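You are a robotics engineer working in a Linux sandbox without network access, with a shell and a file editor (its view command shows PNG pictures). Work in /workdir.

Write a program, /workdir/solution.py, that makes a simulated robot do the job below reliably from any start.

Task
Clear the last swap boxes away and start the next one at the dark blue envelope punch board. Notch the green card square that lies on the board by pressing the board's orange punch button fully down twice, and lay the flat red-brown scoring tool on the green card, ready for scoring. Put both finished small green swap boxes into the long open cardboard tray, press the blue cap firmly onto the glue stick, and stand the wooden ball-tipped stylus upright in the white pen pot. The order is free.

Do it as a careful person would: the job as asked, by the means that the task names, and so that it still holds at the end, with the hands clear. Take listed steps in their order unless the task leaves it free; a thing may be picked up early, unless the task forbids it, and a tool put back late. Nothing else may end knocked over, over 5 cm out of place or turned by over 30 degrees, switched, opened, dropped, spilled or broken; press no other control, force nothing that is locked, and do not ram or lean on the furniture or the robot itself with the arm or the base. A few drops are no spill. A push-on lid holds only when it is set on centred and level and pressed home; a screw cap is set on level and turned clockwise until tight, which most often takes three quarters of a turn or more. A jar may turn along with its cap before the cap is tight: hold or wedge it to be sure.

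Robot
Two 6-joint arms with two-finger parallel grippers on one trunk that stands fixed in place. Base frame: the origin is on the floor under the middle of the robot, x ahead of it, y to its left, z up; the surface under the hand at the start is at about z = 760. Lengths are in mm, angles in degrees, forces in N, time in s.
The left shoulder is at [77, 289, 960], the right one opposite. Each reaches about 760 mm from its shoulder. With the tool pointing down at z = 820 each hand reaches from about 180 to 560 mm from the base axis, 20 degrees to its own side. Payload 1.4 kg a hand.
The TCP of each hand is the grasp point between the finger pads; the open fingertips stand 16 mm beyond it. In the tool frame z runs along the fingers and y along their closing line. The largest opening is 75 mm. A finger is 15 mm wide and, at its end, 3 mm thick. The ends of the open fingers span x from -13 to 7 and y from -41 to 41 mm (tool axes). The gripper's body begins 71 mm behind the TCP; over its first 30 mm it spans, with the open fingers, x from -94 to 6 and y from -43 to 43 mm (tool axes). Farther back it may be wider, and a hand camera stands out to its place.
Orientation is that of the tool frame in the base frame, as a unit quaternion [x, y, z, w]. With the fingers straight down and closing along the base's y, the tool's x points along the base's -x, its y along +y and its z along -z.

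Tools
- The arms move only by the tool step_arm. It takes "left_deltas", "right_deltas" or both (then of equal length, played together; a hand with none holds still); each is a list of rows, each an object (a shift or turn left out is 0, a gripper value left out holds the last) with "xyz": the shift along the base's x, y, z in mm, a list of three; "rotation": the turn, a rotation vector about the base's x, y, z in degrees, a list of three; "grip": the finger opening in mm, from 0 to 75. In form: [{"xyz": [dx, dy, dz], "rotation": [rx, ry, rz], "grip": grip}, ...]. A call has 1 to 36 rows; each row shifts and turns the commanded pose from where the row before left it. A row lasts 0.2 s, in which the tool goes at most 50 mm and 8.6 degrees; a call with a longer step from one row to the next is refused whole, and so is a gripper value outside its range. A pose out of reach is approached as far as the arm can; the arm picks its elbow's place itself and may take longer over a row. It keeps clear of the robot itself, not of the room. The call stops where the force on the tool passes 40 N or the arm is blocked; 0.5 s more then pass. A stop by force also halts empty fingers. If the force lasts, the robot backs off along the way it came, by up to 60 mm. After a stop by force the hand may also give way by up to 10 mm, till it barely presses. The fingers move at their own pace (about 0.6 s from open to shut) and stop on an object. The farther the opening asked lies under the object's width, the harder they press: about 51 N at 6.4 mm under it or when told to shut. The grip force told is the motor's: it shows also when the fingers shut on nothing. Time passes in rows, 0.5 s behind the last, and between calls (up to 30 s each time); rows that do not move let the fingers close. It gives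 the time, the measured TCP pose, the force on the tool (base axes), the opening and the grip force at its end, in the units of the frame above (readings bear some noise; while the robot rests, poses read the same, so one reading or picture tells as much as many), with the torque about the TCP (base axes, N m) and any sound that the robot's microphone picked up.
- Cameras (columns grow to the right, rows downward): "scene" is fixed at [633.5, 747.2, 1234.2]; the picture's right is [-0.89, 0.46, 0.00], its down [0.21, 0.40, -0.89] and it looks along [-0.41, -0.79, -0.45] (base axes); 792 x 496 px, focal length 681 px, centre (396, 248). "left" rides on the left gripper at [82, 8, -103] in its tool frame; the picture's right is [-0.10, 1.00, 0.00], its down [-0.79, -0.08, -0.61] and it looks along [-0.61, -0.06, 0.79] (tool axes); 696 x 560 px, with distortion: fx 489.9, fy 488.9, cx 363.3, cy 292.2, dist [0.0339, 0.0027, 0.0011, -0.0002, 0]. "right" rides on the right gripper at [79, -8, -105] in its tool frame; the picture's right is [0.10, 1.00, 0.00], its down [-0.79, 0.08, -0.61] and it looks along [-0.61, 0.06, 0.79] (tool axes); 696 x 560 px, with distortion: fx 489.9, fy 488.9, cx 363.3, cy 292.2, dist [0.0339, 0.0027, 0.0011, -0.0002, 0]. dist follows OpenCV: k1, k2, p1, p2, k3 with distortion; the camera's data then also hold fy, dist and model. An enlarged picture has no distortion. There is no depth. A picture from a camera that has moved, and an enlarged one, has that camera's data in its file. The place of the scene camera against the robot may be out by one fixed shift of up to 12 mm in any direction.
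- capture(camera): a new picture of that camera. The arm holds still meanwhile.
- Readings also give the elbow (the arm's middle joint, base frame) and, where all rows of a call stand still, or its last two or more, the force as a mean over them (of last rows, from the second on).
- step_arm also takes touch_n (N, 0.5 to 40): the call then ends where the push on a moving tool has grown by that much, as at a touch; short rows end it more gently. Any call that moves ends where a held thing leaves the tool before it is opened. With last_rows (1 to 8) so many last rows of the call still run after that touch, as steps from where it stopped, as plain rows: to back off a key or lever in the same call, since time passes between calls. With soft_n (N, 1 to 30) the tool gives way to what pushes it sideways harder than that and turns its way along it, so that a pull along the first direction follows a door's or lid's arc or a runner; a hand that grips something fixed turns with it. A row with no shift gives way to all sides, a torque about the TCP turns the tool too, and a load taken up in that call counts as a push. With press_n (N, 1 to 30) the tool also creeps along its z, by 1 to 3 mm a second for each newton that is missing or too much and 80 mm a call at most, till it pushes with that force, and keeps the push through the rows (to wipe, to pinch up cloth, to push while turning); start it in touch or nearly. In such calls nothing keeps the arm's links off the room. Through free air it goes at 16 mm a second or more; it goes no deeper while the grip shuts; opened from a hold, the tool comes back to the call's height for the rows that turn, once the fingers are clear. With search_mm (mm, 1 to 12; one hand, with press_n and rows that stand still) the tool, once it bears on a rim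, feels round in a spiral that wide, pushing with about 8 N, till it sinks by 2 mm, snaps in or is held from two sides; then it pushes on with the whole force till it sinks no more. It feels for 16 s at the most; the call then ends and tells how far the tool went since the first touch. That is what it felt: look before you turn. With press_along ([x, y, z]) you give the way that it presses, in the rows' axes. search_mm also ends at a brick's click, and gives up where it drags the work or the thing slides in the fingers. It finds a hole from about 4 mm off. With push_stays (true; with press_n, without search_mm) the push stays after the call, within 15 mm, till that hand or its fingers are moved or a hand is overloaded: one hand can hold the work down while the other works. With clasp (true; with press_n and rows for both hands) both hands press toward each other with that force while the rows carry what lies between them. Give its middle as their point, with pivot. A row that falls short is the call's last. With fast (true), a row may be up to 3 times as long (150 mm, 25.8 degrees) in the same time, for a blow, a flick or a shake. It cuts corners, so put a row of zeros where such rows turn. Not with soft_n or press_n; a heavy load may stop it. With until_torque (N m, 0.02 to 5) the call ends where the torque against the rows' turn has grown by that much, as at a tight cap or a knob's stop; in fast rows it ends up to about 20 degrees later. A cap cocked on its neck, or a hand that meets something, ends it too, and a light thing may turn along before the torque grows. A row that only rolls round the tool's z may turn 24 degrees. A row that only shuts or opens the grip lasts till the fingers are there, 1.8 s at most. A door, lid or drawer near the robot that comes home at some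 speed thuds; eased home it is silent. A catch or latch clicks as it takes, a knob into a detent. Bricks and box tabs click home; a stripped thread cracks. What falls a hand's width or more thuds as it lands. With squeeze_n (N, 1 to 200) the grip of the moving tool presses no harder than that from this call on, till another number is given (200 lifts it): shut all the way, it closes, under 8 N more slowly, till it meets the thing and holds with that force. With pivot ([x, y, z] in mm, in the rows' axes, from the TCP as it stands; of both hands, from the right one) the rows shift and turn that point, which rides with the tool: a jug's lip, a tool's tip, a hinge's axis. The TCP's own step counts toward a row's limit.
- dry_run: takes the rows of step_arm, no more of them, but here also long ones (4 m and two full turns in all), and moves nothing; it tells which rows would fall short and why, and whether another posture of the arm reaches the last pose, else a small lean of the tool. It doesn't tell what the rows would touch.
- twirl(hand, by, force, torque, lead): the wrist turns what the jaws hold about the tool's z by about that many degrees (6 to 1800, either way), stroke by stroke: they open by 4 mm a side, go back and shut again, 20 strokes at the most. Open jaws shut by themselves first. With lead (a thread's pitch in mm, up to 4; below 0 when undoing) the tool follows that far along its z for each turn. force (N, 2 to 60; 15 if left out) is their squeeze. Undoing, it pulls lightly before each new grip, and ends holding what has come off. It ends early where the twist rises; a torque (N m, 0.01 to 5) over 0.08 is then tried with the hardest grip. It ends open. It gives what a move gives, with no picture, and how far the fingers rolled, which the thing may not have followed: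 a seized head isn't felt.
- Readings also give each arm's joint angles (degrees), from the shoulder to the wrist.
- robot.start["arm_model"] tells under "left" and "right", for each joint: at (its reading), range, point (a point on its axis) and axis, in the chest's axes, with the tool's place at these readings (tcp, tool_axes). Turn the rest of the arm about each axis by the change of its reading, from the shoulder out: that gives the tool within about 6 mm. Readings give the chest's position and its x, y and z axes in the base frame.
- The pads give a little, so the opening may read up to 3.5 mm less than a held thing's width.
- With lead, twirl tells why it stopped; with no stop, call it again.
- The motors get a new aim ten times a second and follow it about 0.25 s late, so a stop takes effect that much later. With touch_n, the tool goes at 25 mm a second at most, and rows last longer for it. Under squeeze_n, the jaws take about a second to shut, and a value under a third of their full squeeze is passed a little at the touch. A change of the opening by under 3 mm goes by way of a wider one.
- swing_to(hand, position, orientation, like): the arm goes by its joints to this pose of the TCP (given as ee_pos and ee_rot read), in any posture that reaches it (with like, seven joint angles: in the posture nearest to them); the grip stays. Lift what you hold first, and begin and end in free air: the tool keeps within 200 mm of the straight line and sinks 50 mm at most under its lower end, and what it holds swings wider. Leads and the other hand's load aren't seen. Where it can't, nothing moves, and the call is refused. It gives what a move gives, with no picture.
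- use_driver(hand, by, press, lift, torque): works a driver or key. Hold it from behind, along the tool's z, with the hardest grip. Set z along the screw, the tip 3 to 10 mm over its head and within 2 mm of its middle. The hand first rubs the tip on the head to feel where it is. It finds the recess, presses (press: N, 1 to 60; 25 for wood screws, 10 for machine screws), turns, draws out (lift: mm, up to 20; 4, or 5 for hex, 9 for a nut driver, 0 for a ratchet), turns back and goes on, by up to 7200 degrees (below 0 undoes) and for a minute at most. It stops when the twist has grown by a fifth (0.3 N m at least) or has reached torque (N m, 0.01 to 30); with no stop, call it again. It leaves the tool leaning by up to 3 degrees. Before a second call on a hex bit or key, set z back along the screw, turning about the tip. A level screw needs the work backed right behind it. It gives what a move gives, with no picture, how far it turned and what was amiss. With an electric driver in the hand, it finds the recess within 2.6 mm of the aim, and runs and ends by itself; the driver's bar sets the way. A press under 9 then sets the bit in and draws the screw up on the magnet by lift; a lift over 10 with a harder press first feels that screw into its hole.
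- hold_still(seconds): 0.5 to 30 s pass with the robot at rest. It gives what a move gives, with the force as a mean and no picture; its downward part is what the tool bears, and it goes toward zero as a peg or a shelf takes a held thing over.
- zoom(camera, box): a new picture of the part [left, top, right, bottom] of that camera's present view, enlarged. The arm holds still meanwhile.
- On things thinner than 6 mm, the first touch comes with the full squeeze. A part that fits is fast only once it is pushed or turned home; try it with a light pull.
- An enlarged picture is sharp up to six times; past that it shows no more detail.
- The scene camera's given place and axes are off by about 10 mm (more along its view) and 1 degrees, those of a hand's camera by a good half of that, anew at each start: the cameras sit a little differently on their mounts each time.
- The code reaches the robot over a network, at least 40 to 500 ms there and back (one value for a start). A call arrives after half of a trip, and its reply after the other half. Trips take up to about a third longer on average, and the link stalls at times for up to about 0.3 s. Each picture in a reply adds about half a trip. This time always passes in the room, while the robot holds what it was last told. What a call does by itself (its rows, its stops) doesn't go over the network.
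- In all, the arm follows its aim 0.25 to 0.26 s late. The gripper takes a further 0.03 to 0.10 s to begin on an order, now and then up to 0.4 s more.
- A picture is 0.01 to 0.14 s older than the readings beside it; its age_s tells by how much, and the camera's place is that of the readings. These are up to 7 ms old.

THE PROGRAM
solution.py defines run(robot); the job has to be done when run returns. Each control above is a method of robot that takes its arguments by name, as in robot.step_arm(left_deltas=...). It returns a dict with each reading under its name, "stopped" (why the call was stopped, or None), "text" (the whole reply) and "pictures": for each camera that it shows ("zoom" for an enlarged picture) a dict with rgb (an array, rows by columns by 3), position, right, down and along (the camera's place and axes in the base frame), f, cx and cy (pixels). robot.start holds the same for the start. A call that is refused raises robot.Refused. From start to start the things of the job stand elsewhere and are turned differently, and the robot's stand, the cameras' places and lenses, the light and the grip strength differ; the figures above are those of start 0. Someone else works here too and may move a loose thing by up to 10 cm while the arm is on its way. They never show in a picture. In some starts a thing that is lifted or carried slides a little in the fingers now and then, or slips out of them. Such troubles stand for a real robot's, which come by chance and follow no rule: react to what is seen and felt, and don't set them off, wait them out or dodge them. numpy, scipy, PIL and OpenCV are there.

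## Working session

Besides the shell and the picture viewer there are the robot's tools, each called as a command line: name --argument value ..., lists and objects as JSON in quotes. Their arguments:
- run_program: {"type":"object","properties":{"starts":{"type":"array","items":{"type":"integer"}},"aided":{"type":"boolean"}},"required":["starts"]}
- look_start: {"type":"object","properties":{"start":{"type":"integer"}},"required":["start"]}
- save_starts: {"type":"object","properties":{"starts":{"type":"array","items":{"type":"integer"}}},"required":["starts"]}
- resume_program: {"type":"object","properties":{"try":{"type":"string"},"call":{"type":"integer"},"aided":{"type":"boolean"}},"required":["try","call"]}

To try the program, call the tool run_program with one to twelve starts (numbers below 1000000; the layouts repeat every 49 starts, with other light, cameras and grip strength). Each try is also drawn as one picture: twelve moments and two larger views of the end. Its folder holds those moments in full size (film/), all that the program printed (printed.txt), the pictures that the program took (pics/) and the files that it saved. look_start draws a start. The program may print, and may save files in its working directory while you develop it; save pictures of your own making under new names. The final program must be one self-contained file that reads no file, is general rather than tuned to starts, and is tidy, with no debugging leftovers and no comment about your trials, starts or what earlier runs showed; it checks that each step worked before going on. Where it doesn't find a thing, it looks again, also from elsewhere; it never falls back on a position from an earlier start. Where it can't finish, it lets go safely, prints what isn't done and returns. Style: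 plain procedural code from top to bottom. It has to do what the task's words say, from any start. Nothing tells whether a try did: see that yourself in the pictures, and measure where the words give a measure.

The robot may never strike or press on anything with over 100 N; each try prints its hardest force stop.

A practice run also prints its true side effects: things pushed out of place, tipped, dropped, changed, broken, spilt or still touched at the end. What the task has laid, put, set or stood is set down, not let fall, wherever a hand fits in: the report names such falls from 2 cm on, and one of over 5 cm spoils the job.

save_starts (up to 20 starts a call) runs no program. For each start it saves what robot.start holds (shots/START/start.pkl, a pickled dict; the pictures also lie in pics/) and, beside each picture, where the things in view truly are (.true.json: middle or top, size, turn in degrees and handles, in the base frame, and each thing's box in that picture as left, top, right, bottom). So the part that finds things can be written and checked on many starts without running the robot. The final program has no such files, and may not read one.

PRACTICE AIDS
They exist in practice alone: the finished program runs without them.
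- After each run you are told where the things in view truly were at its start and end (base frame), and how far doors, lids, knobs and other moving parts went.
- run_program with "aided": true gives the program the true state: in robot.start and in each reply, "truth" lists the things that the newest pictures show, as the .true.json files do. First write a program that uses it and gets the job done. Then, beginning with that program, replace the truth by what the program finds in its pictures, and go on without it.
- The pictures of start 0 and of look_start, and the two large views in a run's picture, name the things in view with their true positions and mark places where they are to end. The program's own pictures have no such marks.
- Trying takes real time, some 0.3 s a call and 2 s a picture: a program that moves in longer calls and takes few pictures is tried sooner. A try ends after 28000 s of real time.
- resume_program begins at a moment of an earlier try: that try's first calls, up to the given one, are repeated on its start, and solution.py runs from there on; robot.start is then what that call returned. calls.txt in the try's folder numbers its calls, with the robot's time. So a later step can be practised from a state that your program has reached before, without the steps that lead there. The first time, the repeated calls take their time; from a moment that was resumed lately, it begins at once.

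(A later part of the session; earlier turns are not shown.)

```bash
cd /workdir; cat dev/steps.py
```

```text
from itertools import chain
from core import *
from sight import *


# ---------------------------------------------------------------- ways to take things and to set them down

ROUND = np.arange(0, 360, 10.0)
AHEAD = np.array([1.0, 0.0, 0.0])
SPARE = 16.0


def tips_at(along, yaw, tilt, roll, aside, width, gap, depth, liking=0.0):
    """Grips with the fingertips a gap above a thing's foot, and the pads, at that depth beyond the TCP, over its axis."""
    axes = attitude(yaw, tilt, roll)
    pads = apply(axes, np.array([-2.0, 0.0, depth])) * [1, 1, 0]
    place = np.outer(along, AHEAD) - pads + np.outer(gap + 0.7 + np.abs(axes[:, 2]) @ [8.6, 10.0, 16.0], UP)
    ways = make_ways(place, yaw, tilt, roll, aside, width + SPARE + 2 * np.abs(aside), liking)
    return ways[ways[:, OPENING] <= 75]


def width_in(grips):
    """How wide the thing is between the fingers."""
    return grips[..., OPENING] - SPARE - 2 * np.abs(grips[..., ASIDE])


def box_grips():
    """Across either side, also askew, since the box turns square to the fingers as they shut."""
    side, skew, tilt, aside = combinations(ROUND[::9], [-30, -20, -10, 0, 10, 20, 30], np.arange(0, 49, 4.0), [-8, 0, 8])
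    width = (np.where(side % 180, 54, 36) + 18 * np.abs(heading(skew)[:, 1])) / heading(skew)[:, 0]
    return tips_at(0 * side, side + skew, tilt, 0, aside, width, 3, 9, -0.25 * np.abs(skew))


def cap_grips():
    return tips_at(*combinations(0, ROUND, np.arange(0, 49, 3.0)), 0, 0, 25.5, 9, 7)


def low_enough(grips):
    """Leave out grips on a thin thing whose higher fingertip would pass over it."""
    rise = (grips[:, OPENING] - SPARE) * np.abs(heading(grips[:, ROLL])[:, 1])
    return grips[(grips[:, ASIDE] * grips[:, ROLL] >= 0) | (rise <= 3)]


def stylus_grips():
    along, yaw, tilt, *rest = combinations([-34, 0, 28], [0, 180], np.arange(-18, 19, 6.0), *[[-14, -7, 0, 7, 14]] * 2)
    return low_enough(tips_at(along, yaw, tilt, *rest, 7, 0, 11, -3.0 * (along > 0) - 0.15 * np.maximum(tilt, 0)))


def tool_grips():
    along, *rest = combinations([-28, -5, 15], [0, 180], np.arange(-20, 21, 5.0), [-5, 0, 5], [-20, -10, 0, 10, 20])
    return low_enough(tips_at(along, *rest, 18, 0, 13, -0.15 * np.abs(along + 5)))


def laid(grips, spots, yaws):
    """For each grip, the ways to set the thing down as it lay, at any of the spots and turned by any of the yaws."""
    spot, yaw = combinations(np.arange(len(spots)), yaws)
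    grips = grips[:, None]
    places = np.array(spots)[spot] + apply(turn(np.outer(yaw, UP)), grips[..., :3])
    return make_ways(places, (grips[..., YAW] + yaw) % 360, grips[..., TILT], 0, 0, width_in(grips) + SPARE, 0)


def box_drops(job, name, grips):
    """Into either half of the tray, or into the half that the other box has left free."""
    tray, other = job.things["tray"], job.things.get("second box" if name == "first box" else "first box")
    sides = [-np.sign((other.place - tray.place) @ heading(tray.yaw))] if other and in_tray(job, other) else [-1, 1]
    return laid(grips, [(45 * side, 0, 4) for side in sides], ROUND)


def cap_drops(job, name, grips):
    return laid(grips, [CAP_SEAT * UP], ROUND)


def stylus_drops(job, name, grips):
    """With the free end on the pot's floor and the held end leaning a little away from the hand, close to the far rim."""
    end = np.where(grips[:, :1] > 15, -1, 1)
    foot = apply(np.swapaxes(attitude(*grips[:, YAW:ASIDE].T), 1, 2), 54 * end * AHEAD + 4.5 * UP - grips[:, :3]) * [1, 0, 1]
    yaw, lean, top = combinations(np.arange(5, 360, 15.0), [12.0, 14.0], [27.0, 30.0])
    forwards = end * np.cos(np.radians(grips[:, YAW, None]))
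    tilt = grips[:, TILT, None] - (90 - lean) * forwards
    spot = 4 * UP + ((1.7 * lean - top) * forwards)[..., None] * heading(yaw)
    return make_ways(spot - apply(attitude(yaw, tilt), foot.round()[:, None]), yaw, tilt, 0, 0, 19, 0.6 * (top - lean - 15.5))


def toward_ruler(job):
    card = locate(job, "card", "button")
    return bearing(job.things["button"].place - card.place) - card.yaw


def tool_drops(job, name, grips):
    """Onto the card, more or less along the ruler that bears the button."""
    return laid(grips, [4.5 * UP - 4 * heading(toward_ruler(job))], toward_ruler(job) + np.r_[60:121:10, 240:301:10])


def board_drops(job, name, grips):
    """Onto the board beside the card, where either hand can take the thing anew without touching the card."""
    ruler, ways = toward_ruler(job), []
    for skew in range(-60, 61, 15):
        away = 88 + 22 * abs(heading(skew)[1])
        spots = [away * heading(ruler + side) - 12 * heading(ruler) - 0.7 * UP for side in (-90, 90)]
        ways.append(laid(grips, spots, [ruler + skew, ruler + skew + 180]))
    return np.hstack(ways)


HANDLING = {
    "box": SimpleNamespace(grips=box_grips(), thinnest=30, touch=0, squeeze=20, goal="tray", drops=box_drops, hover=HOVER,
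                           load=[(0, 10, 33)], gaze=(0.0, 20.0)),
    "cap": SimpleNamespace(grips=cap_grips(), thinnest=19, touch=0, squeeze=40, goal="stick", drops=cap_drops, hover=45,
                           load=[(0, 14, 19)], gaze=(0.0, 19.0)),
    "stylus": SimpleNamespace(grips=stylus_grips(), thinnest=1.5, touch=9, squeeze=16, goal="pot", drops=stylus_drops, hover=115,
                              load=[(-50, 4, 6), (0, 4, 6), (50, 4, 6)], gaze=(15.0, 16.0)),
    "tool": SimpleNamespace(grips=tool_grips(), thinnest=10, touch=9, squeeze=30, goal="card", drops=tool_drops, hover=HOVER,
                            load=[(-48, 3, 10), (0, 3, 10), (48, 3, 10)], gaze=(17.0, 15.0)),
}


def doubts(job, name, grips):
    """What counts against grips that are like those already tried on a thing where it lies now."""
    tried = [grip for place, grip in job.tried if np.linalg.norm(place - job.things[name].place) < 25]
    return sum(8 * np.exp(-np.abs(grips - grip).sum(1) / 25) for grip in tried)


def plan_for(job, name, goal, drops, hover, bonus=0.0):
    """The arm and grip that suit best both where a thing lies and a goal; a bonus may favour some of the drops there."""
    plan = SimpleNamespace(name=name, goal=goal, drops=drops, hover=hover, bonus=bonus, score=-np.inf)
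    grips = HANDLING[kind_of(name)].grips
    for arm in job.arms.values():
        scores = rate(job, arm, name, grips, HOVER) - doubts(job, name, grips)
        good = np.argsort(-scores)[:min(400, np.isfinite(scores).sum())]
        if len(good):
            scores = scores[good] + (rate(job, arm, goal, drops(job, name, grips[good]), hover) + bonus).max(1)
            if scores.max() > plan.score:
                plan.score, plan.arm, plan.grip = scores.max(), arm, grips[good[scores.argmax()]]
    return plan


def best_plan(job, name):
    """Straight to the thing's goal or, if that is awkward, first to a place on the board from which it is easier."""
    how = HANDLING[kind_of(name)]
    plan = plan_for(job, name, how.goal, how.drops, how.hover)
    if plan.score < -3:
        plain = how.grips[~how.grips[:, ROLL:OPENING].any(1)]
        onward = np.vstack([rate(job, arm, "card", board_drops(job, name, plain), HOVER)
                            + rate(job, arm, how.goal, how.drops(job, name, plain), how.hover).max(1, keepdims=True)
                            for arm in job.arms.values()])
        plan = max(plan, plan_for(job, name, "card", board_drops, HOVER, onward.max(0) - 28), key=lambda plan: plan.score)
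    if plan.score == -np.inf:
        job.clutter = [(x, y, max(radius - 5, 2), top) for x, y, radius, top in job.clutter]
        raise Trouble("no hand has room for the " + name)
    return plan


def best_way(job, arm, name, ways, hover, bonus=0.0):
    scores = rate(job, arm, name, ways, hover) + bonus
    if scores.max() == -np.inf:
        raise Trouble("the hand has no room at the " + name)
    return ways[scores.argmax()]


# ---------------------------------------------------------------- taking and setting down

def holds(job, plan):
    return HANDLING[kind_of(plan.name)].thinnest < job.now[plan.arm.hand + "_opening"] < width_in(plan.grip) + 4


def pick(job, name):
    """Take hold of a thing; gives the plan for it."""
    how = HANDLING[kind_of(name)]
    for _ in range(4):
        locate(job, name, how.goal, "card", "button")
        plan = best_plan(job, name)
        arm = take_turn(job, plan.arm)
        place, axes = stance(job.things[name], plan.grip)
        swing(job, arm, perch(place, axes, HOVER), axes, grip=plan.grip[OPENING], rest=1)
        if still_there(job, arm, name):
            break
    else:
        raise Trouble(f"the {name} does not stay in its place")
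    job.tried.append((job.things[name].place, plan.grip))
    place, axes = stance(job.things[name], plan.grip)
    line(job, arm, place + 28 * UP, axes, rest=1)
    left = sink(job, arm, place, how.touch)
    note(job, arm, "at", name, left)
    if left > 5:
        raise Trouble(f"the fingers met something on their way down to the {name}")
    if how.touch:
        bear(job, arm, -3 * UP, rows=2)
    if how.touch and plan.grip[ROLL]:
        set_grip(job, arm, width_in(plan.grip) + 6)
        sink(job, arm, place - 2 * UP, how.touch, step=3.0)
        bear(job, arm, -3 * UP, rows=2)
    set_grip(job, arm, 0, squeeze_n=how.squeeze)
    if plan.grip[ASIDE] or plan.grip[LIKING] < -4:
        set_grip(job, arm, job.now[arm.hand + "_opening"] + 8)
        set_grip(job, arm, 0)
    note(job, arm, "shut", name, plan.grip)
    if not holds(job, plan):
        raise Trouble("the fingers missed the " + name)
    plan.origin, plan.pose, plan.gaze, job.held = job.things.pop(name), hand_pose(job, arm), how.gaze, plan
    place, axes = plan.pose
    plan.foot = (plan.origin.place - place) @ axes * [1, 0, 1]
    yaw, tilt = plan.grip[YAW:ROLL]
    plan.grip = make_ways(-attitude(yaw, tilt) @ plan.foot, yaw, tilt, 0, 0, width_in(plan.grip) + SPARE, 0)
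    arm.load = np.array([(*(placed(x * AHEAD + z * UP, plan.origin) - place) @ axes * [1, 0, 1], radius) for x, z, radius in how.load])
    return plan


def bring(job, plan):
    """Lift the held thing, look whether its goal is still there and carry it over that; gives the hand's pose to set it down."""
    lift(job, plan.arm, HOVER)
    old, goal = locate(job, plan.goal), look_for(job, plan.arm, plan.goal)
    if plan.goal == "tray" and alike(old, goal):
        goal = job.things["tray"] = old
    drops = plan.drops(job, plan.name, plan.grip[None])[0]
    place, axes = stance(goal, best_way(job, plan.arm, plan.goal, drops, plan.hover, plan.bonus))
    swing(job, take_turn(job, plan.arm), place + plan.hover * UP, axes, rest=1)
    if not holds(job, plan):
        raise Trouble(f"the {plan.name} has slipped out")
    return place, axes


def release(job, plan):
    """Open the fingers, note where the thing has been left, and draw the hand back."""
    arm = plan.arm
    place, axes = hand_pose(job, arm)
    set_grip(job, arm, min(75, job.now[arm.hand + "_opening"] + 12))
    job.held, arm.load = None, EMPTY
    yaw = bearing(axes @ plan.pose[1].T @ heading(plan.origin.yaw))
    job.things[plan.name] = job.things["pot"] if plan.goal == "pot" else SimpleNamespace(place=place + axes @ plan.foot, yaw=yaw)
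    lift(job, arm, 50, pace=12)


def set_down(job, plan, place, axes):
    line(job, plan.arm, place + 14 * UP, axes, rest=1)
    left = sink(job, plan.arm, place, 6 if plan.goal == "pot" else 1)
    note(job, plan.arm, "down", left, plan.grip)
    if left > 14 and plan.goal:
        raise Trouble(f"the {plan.name} met something on its way down")
    bear(job, plan.arm, -0.5 * UP, rows=2)
    note(job, plan.arm, "eased")
    release(job, plan)
    look_for(job, nearest_arm(job, job.things[plan.name]) if plan.goal == "pot" else plan.arm, plan.name)


def move_thing(job, name):
    plan = pick(job, name)
    set_down(job, plan, *bring(job, plan))


# ---------------------------------------------------------------- the cap

CAP_RADIUS, NECK_RADIUS = 12.6, 10.3


def watch_from_the_side(job, holder, target):
    """Bring the other hand to where its camera sees a target across the holder's line of sight."""
    arm = other_arm(job, holder)
    places, axes, _, _, _, far = stations(job, arm, target, np.arange(230, 420, 30.0))
    sights = (target - places - axes @ arm.eye) / far[:, None]
    across = np.abs(sights @ hand_pose(job, holder)[1][:, 1])
    best = np.argmax(across - 0.001 * far)
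    swing(job, arm, places[best], axes[best], rest=1, grip=75)
    note(job, arm, "side", across[best], far[best], sights[best])


FINE = 0.1


def slopes(view, image, middle, heights):
    """How an image changes from side to side on an upright plane through a middle: a row for each height."""
    sideways = np.arange(-220, 221)[:, None] * FINE * heading(bearing(middle - view.place) + 90)
    strip = sample(image, project(view, middle + sideways + heights[:, None, None] * UP))
    return np.gradient(cv2.GaussianBlur(strip, (0, 0), 1.5), axis=1)


def paired(left, right, radius):
    """For each row and each place of a cylinder's axis, how well both its edges show."""
    half, edges = round(radius / FINE), [cv2.GaussianBlur(side, (0, 0), 5) for side in (left, right)]
    return np.pad(edges[0][:, :-2 * half] * edges[1][:, 2 * half:], ((0, 0), (half, half)))


def between_edges(left, right, radius):
    """How far beside the strip's middle a cylinder's axis lies; each edge is placed by itself."""
    axis, half = paired(left, right, radius).sum(0).argmax(), round(radius / FINE)
    near = [np.clip(axis + shift + np.arange(-9, 10), 0, left.shape[1] - 1) for shift in (-half, half)]
    return FINE * (np.mean([cells[side.sum(0)[cells].argmax()] for side, cells in zip((left, right), near)]) - left.shape[1] // 2)


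def beside_cap(view, middle):
    """By its blue outline just over the rim."""
    rise = slopes(view, view.blue, middle, np.arange(-13, 14, 0.2))
    fit = paired(rise.clip(0), -rise.clip(None, 0), CAP_RADIUS)
    shown = fit[:, fit.sum(0).argmax()]
    rise = rise[np.argmax(shown > 0.4 * shown.max()):][:22]
    return between_edges(rise.clip(0), -rise.clip(None, 0), CAP_RADIUS)


def beside_neck(view, middle):
    rise = np.linalg.norm(slopes(view, np.log(view.rgb + 10.0), middle, np.arange(63, 73, 0.2)), axis=2)
    return between_edges(rise, rise, NECK_RADIUS)


def upright_axis(views, middle, beside):
    """Where an upright thing near that middle stands, from how far beside it that shows in two pictures."""
    for _ in range(2):
        across = [heading(bearing(middle - view.place) + 90) for view in views]
        middle = middle + np.linalg.solve([*across, UP], [beside(view, middle) for view in views] + [0])
    return middle


def cap_offset(job, plan):
    """How far the stick's neck stands beside the held cap, from an enlarged picture of each hand."""
    place, axes = hand_pose(job, plan.arm)
    cap, stick = place + axes @ plan.foot, job.things["stick"]
    views = [enlarged(job, arm, (cap + stick.place + 72 * UP) / 2, 30.0) for arm in job.arms.values()]
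    cap = upright_axis(views, cap, beside_cap)
    stick.place = upright_axis(views, stick.place, beside_neck)
    note(job, plan.arm, "cap in hand", (cap - place) @ axes, plan.foot, "cap", cap, "stick", stick.place)
    return (stick.place - cap) * [1, 1, 0]


def goes_over_neck(job, arm, seat):
    """Lower the cap; whether it gets past the neck's rim. Where it lands on the rim, the hand strays outward instead."""
    sink(job, arm, seat + 24 * UP)
    return sink(job, arm, seat + 12 * UP, step=3.0, stray=3.0) < 1.5


def set_cap_on(job, plan, seat, axes):
    """Lower the held cap over the stick's neck, aiming anew where it lands on the rim."""
    arm, stick = plan.arm, job.things["stick"]
    watch_from_the_side(job, arm, stick.place + 80 * UP)
    if not sighted(job, snap(job, other_arm(job, arm)), "stick"):
        raise Trouble("the glue stick is no longer under the cap")
    job.things["stick"] = stick
    for short in (0.5, 1.1, 0.5, 0.0) * 3:
        line(job, arm, seat + 36 * UP, axes, pace=10, rest=1)
        offset = cap_offset(job, plan)
        seat[:2] = (hand_pose(job, arm)[0] + offset - short * heading(bearing(seat - arm.points[0])))[:2]
        if np.linalg.norm(offset) < 5 and goes_over_neck(job, arm, seat):
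            plan.pose = seat, axes
            sink(job, arm, seat + UP)
            return
        note(job, arm, "peck", hand_pose(job, arm)[0] - seat)
        line(job, arm, seat + 46 * UP, axes, pace=12)
    raise Trouble("the cap does not go over the stick's neck")


def fit_cap(job, name):
    """Set the cap on the stick, unless it sits there loosely, and press it till it snaps home."""
    plan, job.heard = pick(job, name), ""
    if plan.origin.place[2] < TABLE + CAP_SEAT / 2:
        pose = bring(job, plan)
        if plan.goal != "stick":
            return set_down(job, plan, *pose)
        set_cap_on(job, plan, *pose)
    arm, seat = plan.arm, plan.pose[0]
    for force in (4, 8, 12, 15, 18, 21, 24, 27, 30):
        if "snap" in job.heard:
            break
        press(job, arm, 0.5 * (seat - hand_pose(job, arm)[0]) * [1, 1, 0] - force * UP, rest=2)
        note(job, arm, "press", force, hand_pose(job, arm)[0] - seat)
    if "snap" not in job.heard and not -6 < hand_pose(job, arm)[0][2] - seat[2] < 2:
        raise Trouble("the cap does not snap home")
    job.capped = True
    bear(job, arm, -UP)
    note(job, arm, "eased", hand_pose(job, arm)[0] - seat)
    release(job, plan)
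    locate(job, "stick").place[:2] = job.things[name].place[:2]
    look_for(job, arm, name)


# ---------------------------------------------------------------- the button

def press_button(job, name):
    """Press the button once, harder each time till it clicks home, and let it come up again."""
    ways = tips_at(*combinations(0, ROUND, 21), 0, 0, -SPARE, 24, 16)
    for _ in range(4):
        arm = take_turn(job, nearest_arm(job, locate(job, name)))
        way = best_way(job, arm, name, ways, HOVER)
        place, axes = stance(job.things[name], way)
        swing(job, arm, perch(place, axes, HOVER), axes, grip=0, rest=1, squeeze_n=200)
        if still_there(job, arm, name):
            break
    else:
        raise Trouble("the button does not stay in its place")
    place, axes = stance(job.things[name], way)
    along = attitude(bearing(place - arm.points[0]), 18.0)[:, 2]
    line(job, arm, place + 14 * UP, axes, rest=1)
    sink(job, arm, place, 8)
    note(job, arm, "on button")
    job.heard = ""
    for force in (27, 32, 36, 39, 42, 45, 49):
        press(job, arm, force * along, rest=4)
        pressed = "click" in job.heard
        note(job, arm, "press", force)
        if pressed:
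            break
    job.presses += pressed
    bear(job, arm, 0 * along)
    line(job, arm, place + 30 * UP, axes)
    if not pressed:
        raise Trouble("the button did not click")


# ---------------------------------------------------------------- the job

UNEXPLORED = [(400, 0, 1000, TABLE + 100)]
CHORES = {"button": (press_button, "the card is not notched twice"),
          "first box": (move_thing, "a swap box is not in the tray"),
          "second box": (move_thing, "a swap box is not in the tray"),
          "cap": (fit_cap, "the cap is not on the glue stick"),
          "stylus": (move_thing, "the stylus is not in the pen pot"),
          "tool": (move_thing, "the scoring tool is not on the card")}


def is_done(job, name):
    thing, kind = job.things.get(name), kind_of(name)
    if kind == "button":
        return job.presses >= 2
    goal = job.things.get(HANDLING[kind].goal)
    if not thing or not goal:
        return False
    if kind == "box":
        return in_tray(job, thing)
    return np.linalg.norm((thing.place - goal.place)[:2]) < 20 and (kind != "cap" or job.capped)


def recover(job):
    """After a step has failed: put a held thing back where it last rested, and lift the hand clear."""
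    plan = job.held
    arm = plan.arm if plan else job.busy
    place = hand_pose(job, arm)[0]
    if not (plan and holds(job, plan)):
        job.held, arm.load = None, EMPTY
        if place[2] < TABLE + 110:
            lift(job, arm, 50, grip=min(75, job.now[arm.hand + "_opening"] + 10))
        return
    plan.goal = None
    if np.linalg.norm(place - plan.pose[0]) < 14:
        return release(job, plan)
    if place[2] < TABLE + 160:
        lift(job, arm, min(plan.hover, TABLE + 220 - place[2]))
    swing(job, take_turn(job, arm), plan.pose[0] + HOVER * UP, plan.pose[1])
    set_down(job, plan, *plan.pose)


def let_go(job):
    """Lower a thing that could not be put back till it rests on something, and open the fingers."""
    plan = job.held
    with suppress(Trouble):
        sink(job, plan.arm, np.r_[hand_pose(job, plan.arm)[0][:2], plan.pose[0][2]], step=8.0)
    release(job, plan)


def attempt(job, step, *arguments, **options):
    """Whether a step goes through."""
    try:
        step(job, *arguments, **options)
    except (Trouble, job.robot.Refused) as trouble:
        print(f"{step.__name__.replace('_', ' ')}: {trouble}")
        note(job, job.busy, "TROUBLE", step.__name__, [a for a in arguments if isinstance(a, str)], trouble)
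        return False
    return True


def work(job, name):
    """Do one chore, in several tries if need be; give it up if a thing that it needs is nowhere to be found."""
    needs = ["card", "button"] + ([] if name == "button" else [name, HANDLING[kind_of(name)].goal])
    for _ in range(5):
        if is_done(job, name) or not attempt(job, locate, *needs) or is_done(job, name):
            return
        if not attempt(job, CHORES[name][0], name):
            if not any(attempt(job, recover) for _ in range(3)) and job.held:
                attempt(job, let_go)


def first_view_of_card(job, arm):
    """Have a hand look at green patches, in the first pictures or else round the table, till it sees the whole card."""
    start = job.robot.start
    first = (make_view(picture, job.arms.get(camera), start) for camera, picture in sorted(start["pictures"].items()))
    for hint in chain(first, look_round(job)):
        outline = card_outline(hint)
        if outline is not None and card_sighting(view := look_at(job, arm, on_level(hint, outline * 1.0, CARD_TOP).mean(0), 390)):
            return view
    raise Trouble("the card cannot be found")


def calibrate_arms(job):
    """Have each hand look at the card from many sides, and find from that how far the arms' readings are out."""
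    views, been = {hand: [] for hand in HANDS}, {hand: [] for hand in HANDS}
    for again in range(3):
        for hand, arm in job.arms.items():
            if not card_sightings(views[hand]):
                views[hand].append(first_view_of_card(job, arm))
                been[hand].append(joints_now(job, arm))
            seen = card_sightings(views[hand])
            if len(seen) < 9:
                for pose in card_stations(job, take_turn(job, arm), seen[0].middle, been[hand], 9 - len(seen)):
                    if attempt(job, swing, arm, *pose, rest=1):
                        views[hand].append(snap(job, arm))
        agreeing = calibrate([card_sightings(views[hand]) for hand in HANDS])
        views = {hand: [view for view in agreeing if view.arm.hand == hand] for hand in HANDS}
        if again and len(agreeing) >= 18:
            break
    if min(map(len, views.values())) < 5:
        raise Trouble("the hand cameras see too little of the card")
    note(job, arm, "calibrated", [len(seen) for seen in views.values()], [(a.offsets, a.mount, a.foot) for a in job.arms.values()])


def run(robot):
    arms = {hand: make_arm(robot.start, hand) for hand in HANDS}
    job = SimpleNamespace(robot=robot, now=robot.start, arms=arms, busy=arms["left"], held=None, things={}, clutter=UNEXPLORED,
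                          tried=[], presses=0, capped=False, heard="")
    job.out = open("out.txt", "w", buffering=1)
    if any(attempt(job, calibrate_arms) for _ in range(3)):
        attempt(job, survey)
        for _ in range(2):
            for name in CHORES:
                work(job, name)
            if attempt(job, survey) and all(is_done(job, name) for name in CHORES):
                break
    for arm in (job.busy, other_arm(job, job.busy)):
        attempt(job, park, arm, -15.0)
    for name, (_, lack) in CHORES.items():
        if not is_done(job, name):
            print("Not done:", lack)
    return job
```

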